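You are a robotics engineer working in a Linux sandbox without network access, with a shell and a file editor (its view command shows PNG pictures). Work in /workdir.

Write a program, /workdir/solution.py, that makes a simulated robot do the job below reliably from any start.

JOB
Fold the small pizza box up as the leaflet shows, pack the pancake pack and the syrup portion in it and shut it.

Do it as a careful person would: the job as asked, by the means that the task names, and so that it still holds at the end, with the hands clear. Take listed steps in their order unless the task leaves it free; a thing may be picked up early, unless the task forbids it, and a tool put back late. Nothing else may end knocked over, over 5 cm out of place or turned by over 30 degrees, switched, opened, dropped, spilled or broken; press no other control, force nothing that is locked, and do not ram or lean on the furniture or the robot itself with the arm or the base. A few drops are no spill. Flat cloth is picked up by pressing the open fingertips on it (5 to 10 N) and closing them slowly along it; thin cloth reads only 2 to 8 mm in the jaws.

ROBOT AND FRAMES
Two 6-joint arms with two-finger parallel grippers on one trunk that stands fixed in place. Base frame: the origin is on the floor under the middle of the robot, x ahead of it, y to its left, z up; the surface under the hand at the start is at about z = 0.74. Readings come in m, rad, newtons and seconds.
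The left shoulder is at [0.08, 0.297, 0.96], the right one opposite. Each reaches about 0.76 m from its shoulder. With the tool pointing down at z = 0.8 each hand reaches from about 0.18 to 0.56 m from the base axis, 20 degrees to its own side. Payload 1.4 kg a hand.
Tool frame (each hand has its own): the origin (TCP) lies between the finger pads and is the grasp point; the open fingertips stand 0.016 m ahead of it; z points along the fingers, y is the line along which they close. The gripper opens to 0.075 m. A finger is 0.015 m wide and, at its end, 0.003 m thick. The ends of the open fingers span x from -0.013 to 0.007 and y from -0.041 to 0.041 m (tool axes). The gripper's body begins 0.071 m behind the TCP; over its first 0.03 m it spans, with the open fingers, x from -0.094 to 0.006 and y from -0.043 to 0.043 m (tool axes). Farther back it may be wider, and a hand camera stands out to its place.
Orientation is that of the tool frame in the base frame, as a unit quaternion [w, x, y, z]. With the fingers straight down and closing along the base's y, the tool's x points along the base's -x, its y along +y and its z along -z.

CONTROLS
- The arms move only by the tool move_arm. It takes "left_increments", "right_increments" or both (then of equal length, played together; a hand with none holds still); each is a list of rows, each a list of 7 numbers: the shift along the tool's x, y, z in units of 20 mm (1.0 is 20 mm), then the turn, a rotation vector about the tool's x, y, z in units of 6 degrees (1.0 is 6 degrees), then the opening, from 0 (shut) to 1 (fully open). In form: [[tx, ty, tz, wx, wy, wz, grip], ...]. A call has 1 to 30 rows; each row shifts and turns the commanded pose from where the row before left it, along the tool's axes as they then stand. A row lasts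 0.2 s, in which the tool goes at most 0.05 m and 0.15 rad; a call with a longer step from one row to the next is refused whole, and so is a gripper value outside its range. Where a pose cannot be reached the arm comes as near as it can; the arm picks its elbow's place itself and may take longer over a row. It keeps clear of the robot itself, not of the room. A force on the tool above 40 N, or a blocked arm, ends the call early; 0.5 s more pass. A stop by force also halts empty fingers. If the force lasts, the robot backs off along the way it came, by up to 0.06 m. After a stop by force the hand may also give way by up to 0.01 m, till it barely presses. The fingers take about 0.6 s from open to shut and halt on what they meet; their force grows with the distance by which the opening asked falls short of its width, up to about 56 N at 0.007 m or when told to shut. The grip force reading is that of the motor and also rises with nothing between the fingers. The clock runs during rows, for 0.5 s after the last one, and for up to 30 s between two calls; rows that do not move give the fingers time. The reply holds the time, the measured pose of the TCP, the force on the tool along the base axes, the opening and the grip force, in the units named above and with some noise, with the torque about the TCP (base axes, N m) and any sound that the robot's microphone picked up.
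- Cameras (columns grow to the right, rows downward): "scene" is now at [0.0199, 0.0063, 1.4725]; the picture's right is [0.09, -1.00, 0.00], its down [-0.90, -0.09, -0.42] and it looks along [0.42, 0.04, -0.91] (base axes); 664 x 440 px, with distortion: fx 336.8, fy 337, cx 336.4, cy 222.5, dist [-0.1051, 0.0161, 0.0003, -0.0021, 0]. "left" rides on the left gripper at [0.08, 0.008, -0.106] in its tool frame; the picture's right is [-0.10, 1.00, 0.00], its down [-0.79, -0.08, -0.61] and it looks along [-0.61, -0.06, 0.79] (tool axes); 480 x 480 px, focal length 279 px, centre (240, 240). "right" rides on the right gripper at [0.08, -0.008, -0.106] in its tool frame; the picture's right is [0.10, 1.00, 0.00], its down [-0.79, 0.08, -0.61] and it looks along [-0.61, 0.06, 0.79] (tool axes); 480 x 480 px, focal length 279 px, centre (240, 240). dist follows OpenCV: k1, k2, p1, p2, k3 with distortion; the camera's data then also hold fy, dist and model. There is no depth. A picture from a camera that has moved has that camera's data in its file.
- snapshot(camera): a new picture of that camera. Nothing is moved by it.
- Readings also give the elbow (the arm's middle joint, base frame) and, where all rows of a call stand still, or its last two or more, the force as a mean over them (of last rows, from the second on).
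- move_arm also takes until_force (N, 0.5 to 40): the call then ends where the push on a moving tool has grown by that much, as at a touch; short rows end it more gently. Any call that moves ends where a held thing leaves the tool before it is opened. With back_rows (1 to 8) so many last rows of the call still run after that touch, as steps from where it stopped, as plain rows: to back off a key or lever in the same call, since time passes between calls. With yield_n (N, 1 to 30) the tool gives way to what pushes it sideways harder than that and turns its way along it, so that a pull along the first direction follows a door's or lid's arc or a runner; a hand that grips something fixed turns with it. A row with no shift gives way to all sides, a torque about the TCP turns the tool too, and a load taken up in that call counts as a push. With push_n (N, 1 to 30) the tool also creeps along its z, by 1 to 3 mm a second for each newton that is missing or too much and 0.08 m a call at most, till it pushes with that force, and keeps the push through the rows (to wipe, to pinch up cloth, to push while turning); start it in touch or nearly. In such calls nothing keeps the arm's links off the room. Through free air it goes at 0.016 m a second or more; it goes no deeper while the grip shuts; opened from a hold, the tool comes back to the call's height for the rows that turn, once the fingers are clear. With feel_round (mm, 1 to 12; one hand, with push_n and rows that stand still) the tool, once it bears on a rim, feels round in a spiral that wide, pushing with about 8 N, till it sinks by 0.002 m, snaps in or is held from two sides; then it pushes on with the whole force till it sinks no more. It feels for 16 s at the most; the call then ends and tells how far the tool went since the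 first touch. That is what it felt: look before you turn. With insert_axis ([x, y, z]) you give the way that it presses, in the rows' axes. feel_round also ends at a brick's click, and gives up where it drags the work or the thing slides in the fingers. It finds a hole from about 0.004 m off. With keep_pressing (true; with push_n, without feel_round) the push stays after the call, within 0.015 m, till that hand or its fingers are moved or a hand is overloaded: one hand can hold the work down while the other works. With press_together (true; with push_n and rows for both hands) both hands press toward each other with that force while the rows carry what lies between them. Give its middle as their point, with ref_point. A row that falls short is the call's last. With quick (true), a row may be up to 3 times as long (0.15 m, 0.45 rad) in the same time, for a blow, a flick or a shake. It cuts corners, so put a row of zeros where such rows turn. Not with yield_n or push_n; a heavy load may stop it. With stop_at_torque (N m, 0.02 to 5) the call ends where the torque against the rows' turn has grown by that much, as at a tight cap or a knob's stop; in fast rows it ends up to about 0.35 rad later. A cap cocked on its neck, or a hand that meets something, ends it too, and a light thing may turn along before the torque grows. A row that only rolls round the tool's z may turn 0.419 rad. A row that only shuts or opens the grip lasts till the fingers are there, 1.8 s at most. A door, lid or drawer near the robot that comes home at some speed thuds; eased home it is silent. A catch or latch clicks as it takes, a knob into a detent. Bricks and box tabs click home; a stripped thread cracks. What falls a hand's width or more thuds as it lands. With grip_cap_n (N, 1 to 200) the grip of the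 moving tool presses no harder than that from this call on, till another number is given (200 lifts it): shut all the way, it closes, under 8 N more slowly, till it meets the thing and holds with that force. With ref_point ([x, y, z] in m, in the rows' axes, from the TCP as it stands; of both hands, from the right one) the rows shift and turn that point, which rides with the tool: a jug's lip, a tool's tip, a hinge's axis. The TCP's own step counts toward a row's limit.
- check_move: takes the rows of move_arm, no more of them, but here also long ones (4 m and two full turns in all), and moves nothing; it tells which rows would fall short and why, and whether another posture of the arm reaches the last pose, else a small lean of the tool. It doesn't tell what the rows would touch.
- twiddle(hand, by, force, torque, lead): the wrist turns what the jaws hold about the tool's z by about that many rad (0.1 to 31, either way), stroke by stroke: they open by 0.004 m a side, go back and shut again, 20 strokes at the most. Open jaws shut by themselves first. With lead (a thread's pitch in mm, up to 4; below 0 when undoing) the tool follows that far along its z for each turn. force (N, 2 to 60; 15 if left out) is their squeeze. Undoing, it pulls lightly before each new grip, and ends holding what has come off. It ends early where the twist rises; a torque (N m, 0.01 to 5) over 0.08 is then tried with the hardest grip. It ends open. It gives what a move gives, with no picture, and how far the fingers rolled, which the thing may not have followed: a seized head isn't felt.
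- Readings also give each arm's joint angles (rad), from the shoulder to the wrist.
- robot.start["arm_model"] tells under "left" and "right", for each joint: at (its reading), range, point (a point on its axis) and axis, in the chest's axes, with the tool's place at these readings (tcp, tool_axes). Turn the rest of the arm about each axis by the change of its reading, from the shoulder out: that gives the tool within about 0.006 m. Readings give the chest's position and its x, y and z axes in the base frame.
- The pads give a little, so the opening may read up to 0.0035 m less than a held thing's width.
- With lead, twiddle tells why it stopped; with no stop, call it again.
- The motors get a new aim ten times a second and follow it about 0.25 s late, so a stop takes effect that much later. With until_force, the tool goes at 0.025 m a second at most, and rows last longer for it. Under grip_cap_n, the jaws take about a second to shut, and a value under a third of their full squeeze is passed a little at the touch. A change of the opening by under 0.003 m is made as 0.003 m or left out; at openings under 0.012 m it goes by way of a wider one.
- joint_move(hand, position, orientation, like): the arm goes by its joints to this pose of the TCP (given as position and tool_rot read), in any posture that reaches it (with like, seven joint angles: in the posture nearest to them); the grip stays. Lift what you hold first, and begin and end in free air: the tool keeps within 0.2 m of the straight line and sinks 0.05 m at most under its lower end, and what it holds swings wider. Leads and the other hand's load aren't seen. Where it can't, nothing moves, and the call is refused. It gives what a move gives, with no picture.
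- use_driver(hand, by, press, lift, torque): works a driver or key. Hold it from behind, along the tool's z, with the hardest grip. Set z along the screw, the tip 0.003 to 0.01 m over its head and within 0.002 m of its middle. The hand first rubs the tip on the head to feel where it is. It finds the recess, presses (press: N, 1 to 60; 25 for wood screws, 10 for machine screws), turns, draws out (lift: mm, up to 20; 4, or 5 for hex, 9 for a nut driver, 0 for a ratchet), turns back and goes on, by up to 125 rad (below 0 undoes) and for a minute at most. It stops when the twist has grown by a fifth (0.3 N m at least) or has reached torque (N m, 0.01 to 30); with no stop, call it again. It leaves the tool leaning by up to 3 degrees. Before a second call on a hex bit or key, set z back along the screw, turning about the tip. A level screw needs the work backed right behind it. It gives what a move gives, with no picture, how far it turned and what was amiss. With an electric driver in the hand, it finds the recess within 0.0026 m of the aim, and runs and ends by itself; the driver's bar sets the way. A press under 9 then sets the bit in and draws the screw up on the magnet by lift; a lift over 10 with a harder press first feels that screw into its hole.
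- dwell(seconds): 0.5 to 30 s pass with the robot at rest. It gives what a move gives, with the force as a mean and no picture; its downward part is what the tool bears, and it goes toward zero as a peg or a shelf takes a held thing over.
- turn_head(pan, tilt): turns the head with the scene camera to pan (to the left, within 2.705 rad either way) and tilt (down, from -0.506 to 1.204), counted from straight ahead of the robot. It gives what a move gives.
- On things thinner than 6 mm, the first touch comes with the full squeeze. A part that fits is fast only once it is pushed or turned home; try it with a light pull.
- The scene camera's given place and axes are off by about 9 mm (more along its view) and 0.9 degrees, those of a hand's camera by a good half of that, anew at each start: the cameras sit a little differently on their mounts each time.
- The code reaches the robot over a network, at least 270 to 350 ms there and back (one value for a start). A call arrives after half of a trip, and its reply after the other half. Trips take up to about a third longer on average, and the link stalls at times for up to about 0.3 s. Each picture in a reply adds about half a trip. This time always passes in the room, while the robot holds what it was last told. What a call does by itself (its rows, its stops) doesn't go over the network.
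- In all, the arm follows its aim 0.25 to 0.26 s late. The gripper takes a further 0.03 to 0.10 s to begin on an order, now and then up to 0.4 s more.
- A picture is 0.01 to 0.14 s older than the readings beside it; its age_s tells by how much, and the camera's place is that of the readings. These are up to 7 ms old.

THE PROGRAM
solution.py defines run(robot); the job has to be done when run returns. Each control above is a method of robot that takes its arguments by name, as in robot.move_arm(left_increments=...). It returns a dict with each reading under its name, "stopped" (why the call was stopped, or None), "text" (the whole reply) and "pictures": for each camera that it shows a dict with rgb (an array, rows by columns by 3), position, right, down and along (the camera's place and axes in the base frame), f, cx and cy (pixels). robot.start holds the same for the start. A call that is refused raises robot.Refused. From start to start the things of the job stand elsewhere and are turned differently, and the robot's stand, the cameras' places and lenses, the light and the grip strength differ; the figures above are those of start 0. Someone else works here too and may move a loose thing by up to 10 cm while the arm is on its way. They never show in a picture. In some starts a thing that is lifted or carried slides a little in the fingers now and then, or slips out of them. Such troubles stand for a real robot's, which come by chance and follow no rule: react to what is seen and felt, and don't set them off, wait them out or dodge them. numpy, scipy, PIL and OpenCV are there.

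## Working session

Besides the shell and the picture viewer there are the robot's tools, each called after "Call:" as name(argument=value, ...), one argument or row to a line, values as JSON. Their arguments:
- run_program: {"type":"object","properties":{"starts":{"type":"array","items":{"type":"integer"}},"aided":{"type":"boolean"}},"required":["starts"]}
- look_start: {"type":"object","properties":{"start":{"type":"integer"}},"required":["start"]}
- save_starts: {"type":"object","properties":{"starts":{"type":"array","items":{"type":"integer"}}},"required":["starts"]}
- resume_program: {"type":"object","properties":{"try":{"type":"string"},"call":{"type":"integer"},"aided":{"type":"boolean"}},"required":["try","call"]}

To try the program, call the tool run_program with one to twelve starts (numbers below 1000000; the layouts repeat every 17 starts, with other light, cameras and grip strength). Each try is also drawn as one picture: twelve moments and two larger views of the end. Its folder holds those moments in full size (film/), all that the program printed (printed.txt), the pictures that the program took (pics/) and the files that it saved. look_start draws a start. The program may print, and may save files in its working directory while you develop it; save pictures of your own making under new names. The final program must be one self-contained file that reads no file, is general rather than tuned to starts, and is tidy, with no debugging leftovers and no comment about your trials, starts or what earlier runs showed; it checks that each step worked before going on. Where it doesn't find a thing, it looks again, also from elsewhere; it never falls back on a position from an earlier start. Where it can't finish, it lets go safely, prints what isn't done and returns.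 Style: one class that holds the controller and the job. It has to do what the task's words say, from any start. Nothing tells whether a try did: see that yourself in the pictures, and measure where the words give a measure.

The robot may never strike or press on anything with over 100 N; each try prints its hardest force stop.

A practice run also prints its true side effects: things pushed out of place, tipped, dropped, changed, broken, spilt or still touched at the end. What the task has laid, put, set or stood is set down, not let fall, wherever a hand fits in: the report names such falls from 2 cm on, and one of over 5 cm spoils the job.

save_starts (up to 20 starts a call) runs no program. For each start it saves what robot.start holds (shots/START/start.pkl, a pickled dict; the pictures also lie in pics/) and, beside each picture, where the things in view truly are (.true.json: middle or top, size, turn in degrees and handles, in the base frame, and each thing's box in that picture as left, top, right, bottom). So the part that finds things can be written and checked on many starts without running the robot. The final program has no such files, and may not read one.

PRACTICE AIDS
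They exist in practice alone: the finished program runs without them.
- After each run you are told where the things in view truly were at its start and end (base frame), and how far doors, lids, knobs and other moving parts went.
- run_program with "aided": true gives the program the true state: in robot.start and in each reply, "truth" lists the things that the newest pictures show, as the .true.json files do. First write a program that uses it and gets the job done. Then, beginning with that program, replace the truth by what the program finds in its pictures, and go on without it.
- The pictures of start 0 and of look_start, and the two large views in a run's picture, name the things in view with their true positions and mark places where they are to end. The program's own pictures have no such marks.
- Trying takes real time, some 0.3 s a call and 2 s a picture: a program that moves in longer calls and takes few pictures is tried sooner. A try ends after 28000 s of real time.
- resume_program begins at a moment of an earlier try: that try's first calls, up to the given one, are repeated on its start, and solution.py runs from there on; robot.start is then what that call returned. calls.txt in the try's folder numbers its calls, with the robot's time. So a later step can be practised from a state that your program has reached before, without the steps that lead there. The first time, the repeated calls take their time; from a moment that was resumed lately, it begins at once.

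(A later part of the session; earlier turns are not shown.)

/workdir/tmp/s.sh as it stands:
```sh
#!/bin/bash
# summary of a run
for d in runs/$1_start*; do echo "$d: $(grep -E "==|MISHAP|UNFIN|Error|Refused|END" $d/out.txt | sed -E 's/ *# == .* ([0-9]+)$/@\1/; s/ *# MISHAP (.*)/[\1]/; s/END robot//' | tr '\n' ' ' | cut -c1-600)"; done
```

Call:
run_program(
  starts=[34,35,39,40,43,44,45,46,47,48,49,50],
  aided=true,
)

```text
start 34: the program ran to its end; ended at 1034 s after 421 calls; force stops 0; side effects: none; picture: runs/133_start34/film.png
truly, at the start (base frame, m): small pizza box middle [0.381, 0.148, 0.741], turned -154.0 degrees; pancake pack middle [0.305, 0.461, 0.751], turned -123.0 degrees; small pizza box inside top [0.382, 0.147, 0.743], turned -154.0 degrees; syrup portion middle [0.256, -0.355, 0.749], turned -49.0 degrees; small pizza box front wall middle [0.332, 0.249, 0.741], turned to -0.0 degrees (shut 90.0, open 0.0); small pizza box wall top middle [0.319, 0.275, 0.741], turned to -0.0 degrees (shut 90.0, open 0.0); small pizza box inner wall middle [0.307, 0.301, 0.741], turned to -0.0 degrees (shut 90.0, open 0.0); small pizza box right front ear middle [0.236, 0.203, 0.741], turned to -0.0 degrees (shut 90.0, open 0.0); small pizza box left front ear middle [0.428, 0.296, 0.741], turned to -0.0 degrees (shut 90.0, open 0.0); small pizza box right side middle [0.285, 0.102, 0.741], turned to -0.0 degrees (shut 90.0, open 0.0); small pizza box left side middle [0.478, 0.195, 0.741], turned to -0.0 degrees (shut 90.0, open 0.0); small pizza box back wall middle [0.43, 0.047, 0.741], turned to -0.0 degrees (shut 90.0, open 0.0); small pizza box right back ear middle [0.334, 0.001, 0.741], turned to 0.0 degrees (shut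 90.0, open 0.0); small pizza box left back ear middle [0.526, 0.094, 0.741], turned to 0.0 degrees (shut 90.0, open 0.0); small pizza box lid flap middle [0.521, -0.141, 0.741], turned to 0.0 degrees (shut 90.0, open 0.0); leaflet middle [0.674, 0.199, 0.873], turned -80.0 degrees
truly, at the end (base frame, m): small pizza box inside top [0.434, 0.075, 0.743], turned 161.0 degrees; small pizza box wall top middle [0.461, 0.156, 0.793], turned to 86.7 degrees (shut 90.0, open 0.0); small pizza box front wall middle [0.462, 0.159, 0.767], turned to 89.5 degrees (shut 90.0, open 0.0); small pizza box inner wall middle [0.46, 0.153, 0.768], turned to 93.8 degrees (shut 90.0, open 0.0); small pizza box lid flap middle [0.459, 0.149, 0.772], turned to 87.3 degrees (shut 90.0, open 0.0); small pizza box right side middle [0.357, 0.103, 0.767], turned to 89.2 degrees (shut 90.0, open 0.0); small pizza box right lid wing middle [0.36, 0.099, 0.773], turned to 87.8 degrees (shut 90.0, open 0.0); small pizza box lid middle [0.433, 0.071, 0.793], turned to 91.3 degrees (shut 90.0, open 0.0)
truly, parts that move: small pizza box front wall turns from 90 (shut) to 0 (open) degrees: -0 at the start, -0.2 to 90.5 on the way, 89.5 at the end; small pizza box wall top turns from 90 (shut) to 0 (open) degrees: -0 at the start, -0.2 to 90 on the way, 86.7 at the end; small pizza box inner wall turns from 90 (shut) to 0 (open) degrees: -0 at the start, -0 to 112.4 on the way, 93.8 at the end; small pizza box right front ear turns from 90 (shut) to 0 (open) degrees: -0 at the start, -2.8 to 113.7 on the way, 89.6 at the end; small pizza box left front ear turns from 90 (shut) to 0 (open) degrees: -0 at the start, -4.4 to 113.5 on the way, 89.6 at the end; small pizza box right side turns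 from 90 (shut) to 0 (open) degrees: -0 at the start, -0 to 137.3 on the way, 89.2 at the end; small pizza box left side turns from 90 (shut) to 0 (open) degrees: -0 at the start, -0 to 138.3 on the way, 89.2 at the end; small pizza box back wall turns from 90 (shut) to 0 (open) degrees: -0 at the start, -1 to 90.5 on the way, 88.6 at the end

start 35: the program ran to its end; ended at 1580 s after 620 calls; force stops 0; side effects: none; picture: runs/133_start35/film.png
truly, at the start (base frame, m): small pizza box middle [0.297, -0.009, 0.741], turned -164.0 degrees; pancake pack middle [0.425, 0.231, 0.751], turned 146.0 degrees; small pizza box inside top [0.297, -0.011, 0.743], turned -164.0 degrees; syrup portion middle [0.314, -0.401, 0.749], turned -133.0 degrees; small pizza box lid middle [0.358, -0.22, 0.741], turned to 0.0 degrees (shut 90.0, open 0.0); small pizza box right lid wing middle [0.266, -0.25, 0.741], turned to 0.0 degrees (shut 90.0, open 0.0); small pizza box back wall middle [0.328, -0.117, 0.741], turned to -0.0 degrees (shut 90.0, open 0.0); small pizza box right back ear middle [0.225, -0.146, 0.741], turned to 0.0 degrees (shut 90.0, open 0.0); small pizza box lid flap middle [0.386, -0.318, 0.741], turned to 0.0 degrees (shut 90.0, open 0.0); small pizza box front wall middle [0.265, 0.099, 0.741], turned to -0.0 degrees (shut 90.0, open 0.0); small pizza box left lid wing middle [0.452, -0.196, 0.741], turned to 0.0 degrees (shut 90.0, open 0.0); small pizza box wall top middle [0.257, 0.126, 0.741], turned to -0.0 degrees (shut 90.0, open 0.0); small pizza box right front ear middle [0.162, 0.069, 0.741], turned to -0.0 degrees (shut 90.0, open 0.0); small pizza box right side middle [0.194, -0.039, 0.741], turned to 0.0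 degrees (shut 90.0, open 0.0); small pizza box inner wall middle [0.249, 0.154, 0.741], turned to 0.0 degrees (shut 90.0, open 0.0); small pizza box left back ear middle [0.431, -0.087, 0.741], turned to 0.0 degrees (shut 90.0, open 0.0)
truly, at the end (base frame, m): small pizza box middle [0.32, 0.208, 0.741], turned 176.0 degrees; pancake pack middle [0.286, 0.199, 0.754], turned 84.0 degrees; small pizza box inside top [0.32, 0.206, 0.743], turned 176.0 degrees; syrup portion middle [0.367, 0.196, 0.752], turned -140.0 degrees; small pizza box wall top middle [0.327, 0.291, 0.793], turned to 77.7 degrees (shut 90.0, open 0.0); small pizza box right front ear middle [0.274, 0.295, 0.768], turned to 89.6 degrees (shut 90.0, open 0.0); small pizza box front wall middle [0.327, 0.294, 0.767], turned to 89.6 degrees (shut 90.0, open 0.0); small pizza box inner wall middle [0.326, 0.287, 0.769], turned to 101.3 degrees (shut 90.0, open 0.0); small pizza box right side middle [0.238, 0.214, 0.767], turned to 88.6 degrees (shut 90.0, open 0.0); small pizza box left side middle [0.402, 0.201, 0.767], turned to 88.6 degrees (shut 90.0, open 0.0)
truly, parts that move: small pizza box lid turns from 90 (shut) to 0 (open) degrees: 0 at the start, -2.3 to 75.2 on the way, 32.8 at the end; small pizza box right lid wing turns from 90 (shut) to 0 (open) degrees: 0 at the start, 0 to 120.6 on the way, 58.9 at the end; small pizza box back wall turns from 90 (shut) to 0 (open) degrees: -0 at the start, -1.7 to 90.5 on the way, 40.9 at the end; small pizza box right back ear turns from 90 (shut) to 0 (open) degrees: 0 at the start, -3.7 to 145.9 on the way, 86.8 at the end; small pizza box lid flap turns from 90 (shut) to 0 (open) degrees: 0 at the start, -24.7 to 75.2 on the way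, 48.5 at the end; small pizza box front wall turns from 90 (shut) to 0 (open) degrees: -0 at the start, -0.1 to 90.5 on the way, 89.6 at the end; small pizza box left lid wing turns from 90 (shut) to 0 (open) degrees: 0 at the start, -0.2 to 115.9 on the way, 62.3 at the end; small pizza box wall top turns from 90 (shut) to 0 (open) degrees: -0 at the start, -0.2 to 88.5 on the way, 77.7 at the end
shutting the lid: a wing is outside
shutting the lid: the lid has caught
shutting the lid: the lid has caught
shutting the lid: the lid has caught
shutting the lid: the back wall won't stand

start 39: the program ran to its end; ended at 1238 s after 496 calls; force stops 0; side effects: none; picture: runs/133_start39/film.png
truly, at the start (base frame, m): small pizza box middle [0.366, 0.021, 0.741], turned 175.0 degrees; pancake pack middle [0.358, 0.383, 0.751], turned 145.0 degrees; small pizza box inside top [0.366, 0.019, 0.743], turned 175.0 degrees; syrup portion middle [0.565, -0.322, 0.749], turned 81.0 degrees; small pizza box right front ear middle [0.27, 0.142, 0.741], turned to -0.0 degrees (shut 90.0, open 0.0); small pizza box front wall middle [0.376, 0.133, 0.741], turned to -0.0 degrees (shut 90.0, open 0.0); small pizza box wall top middle [0.379, 0.161, 0.741], turned to -0.0 degrees (shut 90.0, open 0.0); small pizza box inner wall middle [0.381, 0.19, 0.741], turned to -0.0 degrees (shut 90.0, open 0.0); small pizza box right side middle [0.26, 0.03, 0.741], turned to -0.0 degrees (shut 90.0, open 0.0); small pizza box lid flap middle [0.338, -0.3, 0.741], turned to 0.0 degrees (shut 90.0, open 0.0); small pizza box left front ear middle [0.483, 0.124, 0.741], turned to -0.0 degrees (shut 90.0, open 0.0); small pizza box left side middle [0.473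, 0.011, 0.741], turned to -0.0 degrees (shut 90.0, open 0.0); small pizza box right back ear middle [0.25, -0.081, 0.741], turned to 0.0 degrees (shut 90.0, open 0.0); small pizza box back wall middle [0.356, -0.091, 0.741], turned to -0.0 degrees (shut 90.0, open 0.0); small pizza box right lid wing middle [0.25, -0.192, 0.741], turned to 0.0 degrees (shut 90.0, open 0.0); small pizza box lid middle [0.347, -0.198, 0.741], turned to 0.0 degrees (shut 90.0, open 0.0)
truly, at the end (base frame, m): small pizza box right lid wing middle [0.395, 0.069, 0.773], turned to 87.8 degrees (shut 90.0, open 0.0); small pizza box wall top middle [0.505, 0.109, 0.793], turned to 82.2 degrees (shut 90.0, open 0.0); small pizza box front wall middle [0.506, 0.112, 0.767], turned to 89.6 degrees (shut 90.0, open 0.0); small pizza box lid flap middle [0.501, 0.103, 0.772], turned to 86.2 degrees (shut 90.0, open 0.0)
truly, parts that move: small pizza box right front ear turns from 90 (shut) to 0 (open) degrees: -0 at the start, -3.2 to 113.7 on the way, 89.6 at the end; small pizza box front wall turns from 90 (shut) to 0 (open) degrees: -0 at the start, -0.8 to 90.5 on the way, 89.6 at the end; small pizza box wall top turns from 90 (shut) to 0 (open) degrees: -0 at the start, -0.1 to 86.8 on the way, 82.2 at the end; small pizza box inner wall turns from 90 (shut) to 0 (open) degrees: -0 at the start, -0 to 110.6 on the way, 98.2 at the end; small pizza box right side turns from 90 (shut) to 0 (open) degrees: -0 at the start, -0 to 137.7 on the way, 89.2 at the end; small pizza box lid flap turns from 90 (shut) to 0 (open) degrees: 0 at the start, -23.8 to 112.6 on the way, 86.2 at the end; small pizza box left front ear turns from 90 (shut) to 0 (open) degrees: -0 at the start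, -3.6 to 113.2 on the way, 89.6 at the end; small pizza box left side turns from 90 (shut) to 0 (open) degrees: -0 at the start, -0 to 138 on the way, 89.2 at the end
locking the front wall: a hand was stopped

start 40: the program ran to its end; ended at 1247 s after 494 calls; force stops 1, the hardest at 40 N; side effects: none; picture: runs/133_start40/film.png
truly, at the start (base frame, m): small pizza box middle [0.505, 0.11, 0.741], turned 149.0 degrees; pancake pack middle [0.412, 0.475, 0.751], turned -28.0 degrees; small pizza box inside top [0.504, 0.108, 0.743], turned 149.0 degrees; syrup portion middle [0.363, -0.302, 0.749], turned 160.0 degrees; small pizza box right lid wing middle [0.307, -0.031, 0.741], turned to 0.0 degrees (shut 90.0, open 0.0); small pizza box lid middle [0.392, -0.078, 0.741], turned to 0.0 degrees (shut 90.0, open 0.0); small pizza box lid flap middle [0.339, -0.166, 0.741], turned to 0.0 degrees (shut 90.0, open 0.0); small pizza box right back ear middle [0.356, 0.069, 0.741], turned to 0.0 degrees (shut 90.0, open 0.0); small pizza box back wall middle [0.447, 0.013, 0.741], turned to -0.0 degrees (shut 90.0, open 0.0); small pizza box right front ear middle [0.471, 0.261, 0.741], turned to -0.0 degrees (shut 90.0, open 0.0); small pizza box right side middle [0.413, 0.165, 0.741], turned to -0.0 degrees (shut 90.0, open 0.0); small pizza box left lid wing middle [0.473, -0.131, 0.741], turned to 0.0 degrees (shut 90.0, open 0.0); small pizza box left back ear middle [0.539, -0.041, 0.741], turned to 0.0 degrees (shut 90.0, open 0.0); small pizza box front wall middle [0.563, 0.206, 0.741], turned to -0.0 degrees (shut 90.0, open 0.0); small pizza box wall top middle [0.577, 0.231, 0.741], turned to -0.0 degrees (shut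 90.0, open 0.0); small pizza box inner wall middle [0.592, 0.255, 0.741], turned to -0.0 degrees (shut 90.0, open 0.0)
truly, at the end (base frame, m): 
truly, parts that move: small pizza box right lid wing turns from 90 (shut) to 0 (open) degrees: 0 at the start, 0 to 120.9 on the way, 87.7 at the end; small pizza box lid turns from 90 (shut) to 0 (open) degrees: 0 at the start, -2.3 to 89.9 on the way, 89.9 at the end; small pizza box lid flap turns from 90 (shut) to 0 (open) degrees: 0 at the start, -24.9 to 109.2 on the way, 89.6 at the end; small pizza box right back ear turns from 90 (shut) to 0 (open) degrees: 0 at the start, -4.3 to 143.8 on the way, 89.3 at the end; small pizza box back wall turns from 90 (shut) to 0 (open) degrees: -0 at the start, -0.8 to 90.5 on the way, 88.1 at the end; small pizza box right front ear turns from 90 (shut) to 0 (open) degrees: -0 at the start, -4.2 to 113.9 on the way, 89.6 at the end; small pizza box right side turns from 90 (shut) to 0 (open) degrees: -0 at the start, -0 to 138.2 on the way, 89 at the end; small pizza box left lid wing turns from 90 (shut) to 0 (open) degrees: 0 at the start, 0 to 121.6 on the way, 86.8 at the end
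locking the front wall: an edge won't rise
locking the front wall: a hand was stopped
shutting the lid: there is no room
shutting the lid: there is no room
shutting the lid: there is no room
shutting the lid: there is no room
shutting the lid: there is no room

start 43: the program ran to its end; ended at 1129 s after 450 calls; force stops 0; side effects: none; picture: runs/133_start43/film.png
truly, at the start (base frame, m): small pizza box middle [0.468, 0.086, 0.741], turned 145.0 degrees; pancake pack middle [0.577, 0.355, 0.751], turned 29.0 degrees; small pizza box inside top [0.467, 0.085, 0.743], turned 145.0 degrees; syrup portion middle [0.444, -0.308, 0.749], turned 153.0 degrees; small pizza box lid middle [0.343, -0.093, 0.741], turned to -0.0 degrees (shut 90.0, open 0.0); small pizza box right side middle [0.381, 0.148, 0.741], turned to -0.0 degrees (shut 90.0, open 0.0); small pizza box right lid wing middle [0.261, -0.04, 0.741], turned to 0.0 degrees (shut 90.0, open 0.0); small pizza box lid flap middle [0.284, -0.177, 0.741], turned to 0.0 degrees (shut 90.0, open 0.0); small pizza box right front ear middle [0.445, 0.24, 0.741], turned to -0.0 degrees (shut 90.0, open 0.0); small pizza box back wall middle [0.404, -0.006, 0.741], turned to -0.0 degrees (shut 90.0, open 0.0); small pizza box left lid wing middle [0.42, -0.152, 0.741], turned to 0.0 degrees (shut 90.0, open 0.0); small pizza box right back ear middle [0.317, 0.056, 0.741], turned to 0.0 degrees (shut 90.0, open 0.0); small pizza box left back ear middle [0.492, -0.067, 0.741], turned to 0.0 degrees (shut 90.0, open 0.0); small pizza box front wall middle [0.533, 0.178, 0.741], turned to -0.0 degrees (shut 90.0, open 0.0); small pizza box wall top middle [0.549, 0.202, 0.741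], turned to -0.0 degrees (shut 90.0, open 0.0); small pizza box inner wall middle [0.566, 0.225, 0.741], turned to -0.0 degrees (shut 90.0, open 0.0)
truly, at the end (base frame, m): small pizza box inside top [0.45, 0.058, 0.743], turned 164.0 degrees; small pizza box wall top middle [0.474, 0.14, 0.793], turned to 87.0 degrees (shut 90.0, open 0.0); small pizza box front wall middle [0.475, 0.143, 0.767], turned to 89.5 degrees (shut 90.0, open 0.0); small pizza box inner wall middle [0.473, 0.136, 0.768], turned to 92.8 degrees (shut 90.0, open 0.0); small pizza box lid flap middle [0.472, 0.133, 0.771], turned to 88.1 degrees (shut 90.0, open 0.0); small pizza box right side middle [0.372, 0.083, 0.767], turned to 89.2 degrees (shut 90.0, open 0.0); small pizza box right lid wing middle [0.375, 0.079, 0.773], turned to 87.8 degrees (shut 90.0, open 0.0)
truly, parts that move: small pizza box lid turns from 90 (shut) to 0 (open) degrees: -0 at the start, -2 to 91.2 on the way, 91.2 at the end; small pizza box right side turns from 90 (shut) to 0 (open) degrees: -0 at the start, -0 to 137.9 on the way, 89.2 at the end; small pizza box right lid wing turns from 90 (shut) to 0 (open) degrees: 0 at the start, 0 to 114.2 on the way, 87.8 at the end; small pizza box lid flap turns from 90 (shut) to 0 (open) degrees: 0 at the start, -13.7 to 119.1 on the way, 88.1 at the end; small pizza box right front ear turns from 90 (shut) to 0 (open) degrees: -0 at the start, -3.5 to 95.3 on the way, 89.6 at the end; small pizza box back wall turns from 90 (shut) to 0 (open) degrees: -0 at the start, -0.9 to 90.5 on the way, 88.8 at the end; small pizza box left lid wing turns from 90 (shut) to 0 (open) degrees: 0 at the start, 0 to 112.7 on the way, 87.8 at the end; small pizza box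 right back ear turns from 90 (shut) to 0 (open) degrees: 0 at the start, -3.6 to 141.1 on the way, 89 at the end
packing the syrup portion: a hand was stopped

start 44: the program ran to its end; ended at 1119 s after 452 calls; force stops 0; side effects: none; picture: runs/133_start44/film.png
truly, at the start (base frame, m): small pizza box middle [0.443, 0.169, 0.741], turned 154.0 degrees; pancake pack middle [0.477, 0.473, 0.751], turned 40.0 degrees; small pizza box inside top [0.442, 0.168, 0.743], turned 154.0 degrees; syrup portion middle [0.381, -0.21, 0.749], turned 176.0 degrees; small pizza box right lid wing middle [0.259, 0.01, 0.741], turned to 0.0 degrees (shut 90.0, open 0.0); small pizza box right side middle [0.346, 0.216, 0.741], turned to -0.0 degrees (shut 90.0, open 0.0); small pizza box lid middle [0.348, -0.028, 0.741], turned to 0.0 degrees (shut 90.0, open 0.0); small pizza box right front ear middle [0.395, 0.317, 0.741], turned to -0.0 degrees (shut 90.0, open 0.0); small pizza box lid flap middle [0.304, -0.121, 0.741], turned to 0.0 degrees (shut 90.0, open 0.0); small pizza box right back ear middle [0.298, 0.115, 0.741], turned to 0.0 degrees (shut 90.0, open 0.0); small pizza box back wall middle [0.394, 0.068, 0.741], turned to -0.0 degrees (shut 90.0, open 0.0); small pizza box left lid wing middle [0.434, -0.073, 0.741], turned to 0.0 degrees (shut 90.0, open 0.0); small pizza box front wall middle [0.491, 0.271, 0.741], turned to -0.0 degrees (shut 90.0, open 0.0); small pizza box wall top middle [0.504, 0.297, 0.741], turned to -0.0 degrees (shut 90.0, open 0.0); small pizza box inner wall middle [0.516, 0.322, 0.741], turned to -0.0 degrees (shut 90.0, open 0.0); small pizza box left back ear middle [0.491, 0.022, 0.741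], turned to 0.0 degrees (shut 90.0, open 0.0)
truly, at the end (base frame, m): small pizza box middle [0.405, 0.152, 0.741], turned 176.0 degrees; pancake pack middle [0.369, 0.143, 0.754], turned -97.0 degrees; small pizza box wall top middle [0.412, 0.235, 0.793], turned to 79.3 degrees (shut 90.0, open 0.0); small pizza box front wall middle [0.412, 0.239, 0.767], turned to 89.5 degrees (shut 90.0, open 0.0); small pizza box inner wall middle [0.411, 0.232, 0.769], turned to 99.7 degrees (shut 90.0, open 0.0); small pizza box right side middle [0.323, 0.158, 0.767], turned to 88.7 degrees (shut 90.0, open 0.0); small pizza box left side middle [0.487, 0.146, 0.767], turned to 88.8 degrees (shut 90.0, open 0.0)
truly, parts that move: small pizza box right lid wing turns from 90 (shut) to 0 (open) degrees: 0 at the start, 0 to 120.9 on the way, 67.9 at the end; small pizza box right side turns from 90 (shut) to 0 (open) degrees: -0 at the start, -0 to 136.8 on the way, 88.7 at the end; small pizza box lid turns from 90 (shut) to 0 (open) degrees: 0 at the start, -3.5 to 7.7 on the way, -3.3 at the end; small pizza box right front ear turns from 90 (shut) to 0 (open) degrees: -0 at the start, -2.3 to 114 on the way, 89.6 at the end; small pizza box lid flap turns from 90 (shut) to 0 (open) degrees: 0 at the start, -25.2 to 98.2 on the way, 48.1 at the end; small pizza box right back ear turns from 90 (shut) to 0 (open) degrees: 0 at the start, -2.3 to 145.9 on the way, 86.6 at the end; small pizza box back wall turns from 90 (shut) to 0 (open) degrees: -0 at the start, -1.2 to 90.5 on the way, 2.7 at the end; small pizza box left lid wing turns from 90 (shut) to 0 (open) degrees: 0 at the start, -0.8 to 99.4 on the way, 64 at the end
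shutting the lid: the back wall stays down
shutting the lid: the back wall stays down
shutting the lid: the back wall stays down
shutting the lid: the back wall stays down
shutting the lid: the back wall stays down

start 45: the program ran to its end; ended at 1086 s after 435 calls; force stops 0; side effects: none; picture: runs/133_start45/film.png
truly, at the start (base frame, m): small pizza box middle [0.362, -0.01, 0.741], turned 14.0 degrees; pancake pack middle [0.491, 0.346, 0.751], turned 150.0 degrees; small pizza box inside top [0.361, -0.008, 0.743], turned 14.0 degrees; syrup portion middle [0.427, -0.378, 0.749], turned 17.0 degrees; small pizza box back wall middle [0.334, 0.099, 0.741], turned to -0.0 degrees (shut 90.0, open 0.0); small pizza box inner wall middle [0.404, -0.174, 0.741], turned to -0.0 degrees (shut 90.0, open 0.0); small pizza box wall top middle [0.397, -0.147, 0.741], turned to -0.0 degrees (shut 90.0, open 0.0); small pizza box left front ear middle [0.286, -0.145, 0.741], turned to -0.0 degrees (shut 90.0, open 0.0); small pizza box front wall middle [0.39, -0.119, 0.741], turned to -0.0 degrees (shut 90.0, open 0.0); small pizza box lid middle [0.307, 0.202, 0.741], turned to 0.0 degrees (shut 90.0, open 0.0); small pizza box left back ear middle [0.23, 0.072, 0.741], turned to 0.0 degrees (shut 90.0, open 0.0); small pizza box right back ear middle [0.438, 0.125, 0.741], turned to 0.0 degrees (shut 90.0, open 0.0); small pizza box left lid wing middle [0.213, 0.182, 0.741], turned to 0.0 degrees (shut 90.0, open 0.0); small pizza box right lid wing middle [0.4, 0.23, 0.741], turned to 0.0 degrees (shut 90.0, open 0.0); small pizza box left side middle [0.258, -0.037, 0.741], turned to -0.0 degrees (shut 90.0, open 0.0); small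 pizza box right side middle [0.465, 0.017, 0.741], turned to -0.0 degrees (shut 90.0, open 0.0)
truly, at the end (base frame, m): small pizza box middle [0.388, -0.104, 0.741], turned 10.0 degrees; small pizza box front wall middle [0.403, -0.189, 0.767], turned to 89.6 degrees (shut 90.0, open 0.0); small pizza box left side middle [0.307, -0.118, 0.767], turned to 89.2 degrees (shut 90.0, open 0.0); small pizza box lid middle [0.387, -0.098, 0.793], turned to 90.4 degrees (shut 90.0, open 0.0); small pizza box right side middle [0.469, -0.09, 0.767], turned to 89.2 degrees (shut 90.0, open 0.0)
truly, parts that move: small pizza box back wall turns from 90 (shut) to 0 (open) degrees: -0 at the start, -0.8 to 90.5 on the way, 89.3 at the end; small pizza box inner wall turns from 90 (shut) to 0 (open) degrees: -0 at the start, -0 to 111.5 on the way, 102.1 at the end; small pizza box wall top turns from 90 (shut) to 0 (open) degrees: -0 at the start, -0.2 to 82.1 on the way, 77.4 at the end; small pizza box left front ear turns from 90 (shut) to 0 (open) degrees: -0 at the start, -3.2 to 113.7 on the way, 89.6 at the end; small pizza box front wall turns from 90 (shut) to 0 (open) degrees: -0 at the start, -1.1 to 90.5 on the way, 89.6 at the end; small pizza box lid turns from 90 (shut) to 0 (open) degrees: 0 at the start, -2.2 to 90.4 on the way, 90.4 at the end; small pizza box left back ear turns from 90 (shut) to 0 (open) degrees: 0 at the start, -3.2 to 142.8 on the way, 89.1 at the end; small pizza box right back ear turns from 90 (shut) to 0 (open) degrees: 0 at the start, -3.7 to 145.8 on the way, 89.4 at the end

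start 46: the program ran to its end; ended at 1154 s after 466 calls; force stops 0; side effects: none; picture: runs/133_start46/film.png
truly, at the start (base frame, m): small pizza box middle [0.409, 0.041, 0.741], turned -165.0 degrees; pancake pack middle [0.467, 0.325, 0.751], turned -112.0 degrees; small pizza box inside top [0.409, 0.039, 0.743], turned -165.0 degrees; syrup portion middle [0.289, -0.322, 0.749], turned -51.0 degrees; small pizza box wall top middle [0.372, 0.177, 0.741], turned to -0.0 degrees (shut 90.0, open 0.0); small pizza box front wall middle [0.379, 0.149, 0.741], turned to -0.0 degrees (shut 90.0, open 0.0); small pizza box right lid wing middle [0.373, -0.2, 0.741], turned to 0.0 degrees (shut 90.0, open 0.0); small pizza box inner wall middle [0.364, 0.204, 0.741], turned to -0.0 degrees (shut 90.0, open 0.0); small pizza box right back ear middle [0.334, -0.095, 0.741], turned to 0.0 degrees (shut 90.0, open 0.0); small pizza box right front ear middle [0.276, 0.121, 0.741], turned to -0.0 degrees (shut 90.0, open 0.0); small pizza box lid middle [0.466, -0.171, 0.741], turned to 0.0 degrees (shut 90.0, open 0.0); small pizza box left front ear middle [0.483, 0.177, 0.741], turned to -0.0 degrees (shut 90.0, open 0.0); small pizza box back wall middle [0.438, -0.068, 0.741], turned to -0.0 degrees (shut 90.0, open 0.0); small pizza box right side middle [0.305, 0.013, 0.741], turned to -0.0 degrees (shut 90.0, open 0.0); small pizza box lid flap middle [0.492, -0.27, 0.741], turned to 0.0 degrees (shut 90.0, open 0.0); small pizza box left side middle [0.512, 0.068, 0.741], turned to -0.0 degrees (shut 90.0, open 0.0)
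truly, at the end (base frame, m): small pizza box middle [0.33, 0.167, 0.741], turned 178.0 degrees; small pizza box wall top middle [0.333, 0.25, 0.793], turned to 84.4 degrees (shut 90.0, open 0.0); small pizza box front wall middle [0.333, 0.254, 0.767], turned to 89.5 degrees (shut 90.0, open 0.0); small pizza box lid flap middle [0.332, 0.243, 0.772], turned to 86.2 degrees (shut 90.0, open 0.0); small pizza box inner wall middle [0.333, 0.247, 0.768], turned to 96.0 degrees (shut 90.0, open 0.0); small pizza box lid middle [0.33, 0.16, 0.793], turned to 92.2 degrees (shut 90.0, open 0.0); small pizza box right lid wing middle [0.252, 0.166, 0.773], turned to 87.8 degrees (shut 90.0, open 0.0); small pizza box right side middle [0.248, 0.17, 0.767], turned to 89.2 degrees (shut 90.0, open 0.0); small pizza box left side middle [0.412, 0.164, 0.767], turned to 89.2 degrees (shut 90.0, open 0.0)
truly, parts that move: small pizza box wall top turns from 90 (shut) to 0 (open) degrees: -0 at the start, -0.2 to 88.7 on the way, 84.4 at the end; small pizza box front wall turns from 90 (shut) to 0 (open) degrees: -0 at the start, -0.7 to 90.5 on the way, 89.5 at the end; small pizza box right lid wing turns from 90 (shut) to 0 (open) degrees: 0 at the start, 0 to 120.4 on the way, 87.8 at the end; small pizza box inner wall turns from 90 (shut) to 0 (open) degrees: -0 at the start, -0 to 110 on the way, 96 at the end; small pizza box right back ear turns from 90 (shut) to 0 (open) degrees: 0 at the start, -2.9 to 143.7 on the way, 89 at the end; small pizza box right front ear turns from 90 (shut) to 0 (open) degrees: -0 at the start, -2.9 to 114.3 on the way, 89.6 at the end; small pizza box lid turns from 90 (shut) to 0 (open) degrees: 0 at the start, -2.3 to 92.2 on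 the way, 92.2 at the end; small pizza box left front ear turns from 90 (shut) to 0 (open) degrees: -0 at the start, -3 to 112.9 on the way, 89.7 at the end

start 47: the program ran to its end; ended at 1059 s after 439 calls; force stops 0; side effects: none; picture: runs/133_start47/film.png
truly, at the start (base frame, m): small pizza box middle [0.348, 0.101, 0.741], turned 149.0 degrees; pancake pack middle [0.473, 0.426, 0.751], turned -148.0 degrees; small pizza box inside top [0.347, 0.099, 0.743], turned 149.0 degrees; syrup portion middle [0.408, -0.344, 0.749], turned -165.0 degrees; small pizza box lid middle [0.234, -0.087, 0.741], turned to 0.0 degrees (shut 90.0, open 0.0); small pizza box back wall middle [0.29, 0.005, 0.741], turned to -0.0 degrees (shut 90.0, open 0.0); small pizza box left lid wing middle [0.315, -0.14, 0.741], turned to 0.0 degrees (shut 90.0, open 0.0); small pizza box right lid wing middle [0.15, -0.039, 0.741], turned to 0.0 degrees (shut 90.0, open 0.0); small pizza box left back ear middle [0.381, -0.05, 0.741], turned to 0.0 degrees (shut 90.0, open 0.0); small pizza box lid flap middle [0.181, -0.174, 0.741], turned to 0.0 degrees (shut 90.0, open 0.0); small pizza box right back ear middle [0.198, 0.061, 0.741], turned to 0.0 degrees (shut 90.0, open 0.0); small pizza box left side middle [0.44, 0.045, 0.741], turned to -0.0 degrees (shut 90.0, open 0.0); small pizza box right side middle [0.256, 0.156, 0.741], turned to 0.0 degrees (shut 90.0, open 0.0); small pizza box right front ear middle [0.315, 0.252, 0.741], turned to -0.0 degrees (shut 90.0, open 0.0); small pizza box front wall middle [0.406, 0.197, 0.741], turned to -0.0 degrees (shut 90.0, open 0.0); small pizza box left front ear middle [0.498, 0.141, 0.741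], turned to -0.0 degrees (shut 90.0, open 0.0)
truly, at the end (base frame, m): small pizza box middle [0.368, 0.145, 0.741], turned 167.0 degrees; small pizza box wall top middle [0.386, 0.227, 0.793], turned to 82.7 degrees (shut 90.0, open 0.0); small pizza box front wall middle [0.387, 0.23, 0.767], turned to 89.6 degrees (shut 90.0, open 0.0); small pizza box lid flap middle [0.384, 0.219, 0.772], turned to 86.2 degrees (shut 90.0, open 0.0); small pizza box inner wall middle [0.385, 0.224, 0.768], turned to 97.7 degrees (shut 90.0, open 0.0); small pizza box right side middle [0.288, 0.163, 0.767], turned to 89.2 degrees (shut 90.0, open 0.0); small pizza box lid middle [0.366, 0.138, 0.793], turned to 92.2 degrees (shut 90.0, open 0.0)
truly, parts that move: small pizza box lid turns from 90 (shut) to 0 (open) degrees: 0 at the start, -2.9 to 92.2 on the way, 92.2 at the end; small pizza box back wall turns from 90 (shut) to 0 (open) degrees: -0 at the start, -0.6 to 90.5 on the way, 87.6 at the end; small pizza box left lid wing turns from 90 (shut) to 0 (open) degrees: 0 at the start, 0 to 110.9 on the way, 87.8 at the end; small pizza box right lid wing turns from 90 (shut) to 0 (open) degrees: 0 at the start, 0 to 121.1 on the way, 87.8 at the end; small pizza box left back ear turns from 90 (shut) to 0 (open) degrees: 0 at the start, -3.5 to 140.5 on the way, 89.4 at the end; small pizza box lid flap turns from 90 (shut) to 0 (open) degrees: 0 at the start, -17.1 to 111 on the way, 86.2 at the end; small pizza box right back ear turns from 90 (shut) to 0 (open) degrees: 0 at the start, 0 to 147 on the way, 89.2 at the end; small pizza box left side turns from 90 (shut) to 0 (open) degrees: -0 at the start, -0 to 137.9 on the way, 89.2 at the end

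start 48: the program ran to its end; ended at 1275 s after 504 calls; force stops 1, the hardest at 40 N; side effects: none; picture: runs/133_start48/film.png
truly, at the start (base frame, m): small pizza box middle [0.474, 0.093, 0.741], turned 173.0 degrees; pancake pack middle [0.472, 0.487, 0.751], turned -125.0 degrees; small pizza box inside top [0.474, 0.091, 0.743], turned 173.0 degrees; syrup portion middle [0.507, -0.297, 0.749], turned 35.0 degrees; small pizza box right lid wing middle [0.35, -0.116, 0.741], turned to 0.0 degrees (shut 90.0, open 0.0); small pizza box right back ear middle [0.354, -0.004, 0.741], turned to 0.0 degrees (shut 90.0, open 0.0); small pizza box lid middle [0.446, -0.125, 0.741], turned to 0.0 degrees (shut 90.0, open 0.0); small pizza box back wall middle [0.46, -0.018, 0.741], turned to -0.0 degrees (shut 90.0, open 0.0); small pizza box lid flap middle [0.433, -0.226, 0.741], turned to 0.0 degrees (shut 90.0, open 0.0); small pizza box right side middle [0.368, 0.107, 0.741], turned to -0.0 degrees (shut 90.0, open 0.0); small pizza box left lid wing middle [0.542, -0.14, 0.741], turned to 0.0 degrees (shut 90.0, open 0.0); small pizza box left back ear middle [0.566, -0.031, 0.741], turned to 0.0 degrees (shut 90.0, open 0.0); small pizza box left side middle [0.58, 0.079, 0.741], turned to -0.0 degrees (shut 90.0, open 0.0); small pizza box right front ear middle [0.382, 0.218, 0.741], turned to -0.0 degrees (shut 90.0, open 0.0); small pizza box front wall middle [0.488, 0.204, 0.741], turned to -0.0 degrees (shut 90.0, open 0.0); small pizza box wall top middle [0.492, 0.233, 0.741], turned to -0.0 degrees (shut 90.0, open 0.0)
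truly, at the end (base frame, m): small pizza box wall top middle [0.426, 0.17, 0.793], turned to 80.8 degrees (shut 90.0, open 0.0); small pizza box front wall middle [0.427, 0.173, 0.767], turned to 89.6 degrees (shut 90.0, open 0.0); small pizza box lid flap middle [0.424, 0.163, 0.772], turned to 86.5 degrees (shut 90.0, open 0.0); small pizza box right side middle [0.322, 0.116, 0.767], turned to 89.2 degrees (shut 90.0, open 0.0); small pizza box right lid wing middle [0.325, 0.111, 0.773], turned to 87.8 degrees (shut 90.0, open 0.0); small pizza box lid middle [0.398, 0.084, 0.793], turned to 92.0 degrees (shut 90.0, open 0.0)
truly, parts that move: small pizza box right lid wing turns from 90 (shut) to 0 (open) degrees: 0 at the start, 0 to 115.4 on the way, 87.8 at the end; small pizza box right back ear turns from 90 (shut) to 0 (open) degrees: 0 at the start, -4.5 to 143.7 on the way, 89 at the end; small pizza box lid turns from 90 (shut) to 0 (open) degrees: 0 at the start, -1.3 to 92 on the way, 92 at the end; small pizza box back wall turns from 90 (shut) to 0 (open) degrees: -0 at the start, -1.6 to 90.5 on the way, 87.8 at the end; small pizza box lid flap turns from 90 (shut) to 0 (open) degrees: 0 at the start, -9.9 to 111.1 on the way, 86.5 at the end; small pizza box right side turns from 90 (shut) to 0 (open) degrees: -0 at the start, -0 to 138.7 on the way, 89.2 at the end; small pizza box left lid wing turns from 90 (shut) to 0 (open) degrees: 0 at the start, -0.1 to 113.8 on the way, 87.8 at the end; small pizza box left back ear turns from 90 (shut) to 0 (open) degrees: 0 at the start, -3.6 to 145.7 on the way, 89 at the end
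raising the back wall: a hand was stopped

start 49: the program ran to its end; ended at 1481 s after 601 calls; force stops 0; side effects: none; picture: runs/133_start49/film.png
truly, at the start (base frame, m): small pizza box middle [0.366, 0.077, 0.741], turned -177.0 degrees; pancake pack middle [0.451, 0.386, 0.751], turned 76.0 degrees; small pizza box inside top [0.366, 0.075, 0.743], turned -177.0 degrees; syrup portion middle [0.339, -0.407, 0.749], turned 131.0 degrees; small pizza box lid flap middle [0.384, -0.244, 0.741], turned to 0.0 degrees (shut 90.0, open 0.0); small pizza box inner wall middle [0.356, 0.246, 0.741], turned to -0.0 degrees (shut 90.0, open 0.0); small pizza box wall top middle [0.358, 0.218, 0.741], turned to -0.0 degrees (shut 90.0, open 0.0); small pizza box right front ear middle [0.252, 0.183, 0.741], turned to -0.0 degrees (shut 90.0, open 0.0); small pizza box right lid wing middle [0.282, -0.151, 0.741], turned to 0.0 degrees (shut 90.0, open 0.0); small pizza box front wall middle [0.359, 0.189, 0.741], turned to -0.0 degrees (shut 90.0, open 0.0); small pizza box lid middle [0.378, -0.142, 0.741], turned to 0.0 degrees (shut 90.0, open 0.0); small pizza box left lid wing middle [0.475, -0.14, 0.741], turned to 0.0 degrees (shut 90.0, open 0.0)
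truly, at the end (base frame, m): small pizza box middle [0.356, 0.233, 0.741], turned 139.0 degrees; pancake pack middle [0.323, 0.246, 0.754], turned -131.0 degrees; small pizza box inside top [0.355, 0.232, 0.743], turned 139.0 degrees; syrup portion middle [0.384, 0.2, 0.752], turned 43.0 degrees; small pizza box right side middle [0.295, 0.288, 0.767], turned to 88.3 degrees (shut 90.0, open 0.0); small pizza box wall top middle [0.411, 0.296, 0.794], turned to 73.7 degrees (shut 90.0, open 0.0); small pizza box inner wall middle [0.409, 0.293, 0.769], turned to 105.2 degrees (shut 90.0, open 0.0); small pizza box front wall middle [0.414, 0.298, 0.767], turned to 89.7 degrees (shut 90.0, open 0.0); small pizza box left side middle [0.418, 0.179, 0.767], turned to 88.7 degrees (shut 90.0, open 0.0)
truly, parts that move: small pizza box lid flap turns from 90 (shut) to 0 (open) degrees: 0 at the start, -26.1 to 63 on the way, 30.1 at the end; small pizza box inner wall turns from 90 (shut) to 0 (open) degrees: -0 at the start, -0 to 109 on the way, 105.2 at the end; small pizza box wall top turns from 90 (shut) to 0 (open) degrees: -0 at the start, -0.2 to 80.6 on the way, 73.7 at the end; small pizza box right front ear turns from 90 (shut) to 0 (open) degrees: -0 at the start, -3.3 to 95.1 on the way, 89.6 at the end; small pizza box right lid wing turns from 90 (shut) to 0 (open) degrees: 0 at the start, 0 to 121.1 on the way, 55.1 at the end; small pizza box front wall turns from 90 (shut) to 0 (open) degrees: -0 at the start, -0.3 to 90.5 on the way, 89.7 at the end; small pizza box lid turns from 90 (shut) to 0 (open) degrees: 0 at the start, -2.3 to 79 on the way, 37.8 at the end; small pizza box left lid wing turns from 90 (shut) to 0 (open) degrees: 0 at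 the start, 0 to 116.8 on the way, 56.2 at the end
shutting the lid: a wing is outside
shutting the lid: the lid has caught
shutting the lid: the lid has caught
shutting the lid: the lid has caught
shutting the lid: the lid has caught

start 50: the program ran to its end; ended at 1162 s after 476 calls; force stops 0; side effects: none; picture: runs/133_start50/film.png
truly, at the start (base frame, m): small pizza box middle [0.512, 0.012, 0.741], turned 151.0 degrees; pancake pack middle [0.557, 0.365, 0.751], turned 176.0 degrees; small pizza box inside top [0.511, 0.01, 0.743], turned 151.0 degrees; syrup portion middle [0.565, -0.329, 0.749], turned -49.0 degrees; small pizza box lid flap middle [0.357, -0.27, 0.741], turned to 0.0 degrees (shut 90.0, open 0.0); small pizza box left lid wing middle [0.49, -0.23, 0.741], turned to 0.0 degrees (shut 90.0, open 0.0); small pizza box lid middle [0.406, -0.181, 0.741], turned to 0.0 degrees (shut 90.0, open 0.0); small pizza box right lid wing middle [0.32, -0.137, 0.741], turned to 0.0 degrees (shut 90.0, open 0.0)
truly, at the end (base frame, m): small pizza box middle [0.461, 0.034, 0.741], turned 156.0 degrees; small pizza box right front ear middle [0.447, 0.132, 0.767], turned to 89.6 degrees (shut 90.0, open 0.0); small pizza box right side middle [0.386, 0.068, 0.767], turned to 89.4 degrees (shut 90.0, open 0.0); small pizza box wall top middle [0.495, 0.11, 0.793], turned to 88.4 degrees (shut 90.0, open 0.0); small pizza box right lid wing middle [0.388, 0.062, 0.772], turned to 87.9 degrees (shut 90.0, open 0.0); small pizza box front wall middle [0.497, 0.113, 0.767], turned to 89.5 degrees (shut 90.0, open 0.0); small pizza box inner wall middle [0.494, 0.107, 0.768], turned to 92.1 degrees (shut 90.0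, open 0.0); small pizza box lid flap middle [0.492, 0.103, 0.769], turned to 85.5 degrees (shut 90.0, open 0.0)
truly, parts that move: small pizza box lid flap turns from 90 (shut) to 0 (open) degrees: 0 at the start, -25.1 to 104.8 on the way, 85.5 at the end; small pizza box left lid wing turns from 90 (shut) to 0 (open) degrees: 0 at the start, -0.1 to 119.9 on the way, 86.9 at the end; small pizza box lid turns from 90 (shut) to 0 (open) degrees: 0 at the start, -1.9 to 92.9 on the way, 92.9 at the end; small pizza box right lid wing turns from 90 (shut) to 0 (open) degrees: 0 at the start, 0 to 120.9 on the way, 87.9 at the end; small pizza box right front ear turns from 90 (shut) to 0 (open) degrees: -0 at the start, -3.6 to 95.3 on the way, 89.6 at the end; small pizza box right side turns from 90 (shut) to 0 (open) degrees: -0 at the start, -0 to 138 on the way, 89.4 at the end; small pizza box front wall turns from 90 (shut) to 0 (open) degrees: -0 at the start, -1 to 90.5 on the way, 89.5 at the end; small pizza box wall top turns from 90 (shut) to 0 (open) degrees: -0 at the start, -1.4 to 89.3 on the way, 88.4 at the end
```

```bash
cd /workdir; tmp/s.sh 133 2>&1 | cut -c1-220 | head -120
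```

```text
runs/133_start34: @2 @44 @59 @85 @123 @170 @231 @231 @286 @301 @316 @327 @346 @360  1030 s, real 1300 s, cpu 175 s, calls 420 
runs/133_start35: @2 @45 @68 @108 @143 @187 @274 @274 @329 @344 @359 @374 @393 @407 [a wing is outside] [the lid has caught] [the lid has caught] [the lid has caught] [the back wall won't stand] UNFINISHED shutting the l
runs/133_start39: @2 @45 @85 @116 @151 @189 [a hand was stopped] @291 @291 @356 @372 @387 @402 @421 @435  1233 s, real 1603 s, cpu 218 s, calls 495 
runs/133_start40: @2 @42 @72 @95 @132 @191 [an edge won't rise] [a hand was stopped] @313 @313 @368 @383 @398 @409 @428 @442 [there is no room] [there is no room] [there is no room] [there is no room] [there is no room] 
runs/133_start43: @2 @42 @63 @86 @132 @189 @250 @250 @304 @319 @334 @344 @361 [a hand was stopped] @388  1124 s, real 1395 s, cpu 169 s, calls 449 
runs/133_start44: @2 @42 @72 @108 @146 @203 @308 @308 @366 @381 @396 @406 @422 @439 [the back wall stays down] [the back wall stays down] [the back wall stays down] [the back wall stays down] [the back wall stays down] U
runs/133_start45: @2 @45 @77 @109 @144 @190 @250 @250 @304 @319 @334 @349 @368 @382  1082 s, real 1421 s, cpu 183 s, calls 434 
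runs/133_start46: @2 @41 @62 @88 @125 @182 @271 @271 @325 @340 @355 @365 @386 @404  1149 s, real 1541 s, cpu 192 s, calls 465 
runs/133_start47: @2 @46 @67 @98 @136 @193 @253 @253 @307 @322 @337 @348 @368 @384  1053 s, real 1407 s, cpu 181 s, calls 438 
runs/133_start48: @2 @42 @89 @114 @158 @205 @302 @302 [a hand was stopped] @368 @383 @398 @409 @429 @443  1270 s, real 1592 s, cpu 218 s, calls 503 
runs/133_start49: @2 @46 @88 @122 @167 @223 @283 @283 @340 @355 @370 @380 @400 @416 [a wing is outside] [the lid has caught] [the lid has caught] [the lid has caught] [the lid has caught] UNFINISHED shutting the lid fail
runs/133_start50: @2 @39 @70 @93 @138 @184 @289 @289 @354 @369 @384 @394 @410 @424  1157 s, real 1463 s, cpu 184 s, calls 475 
```

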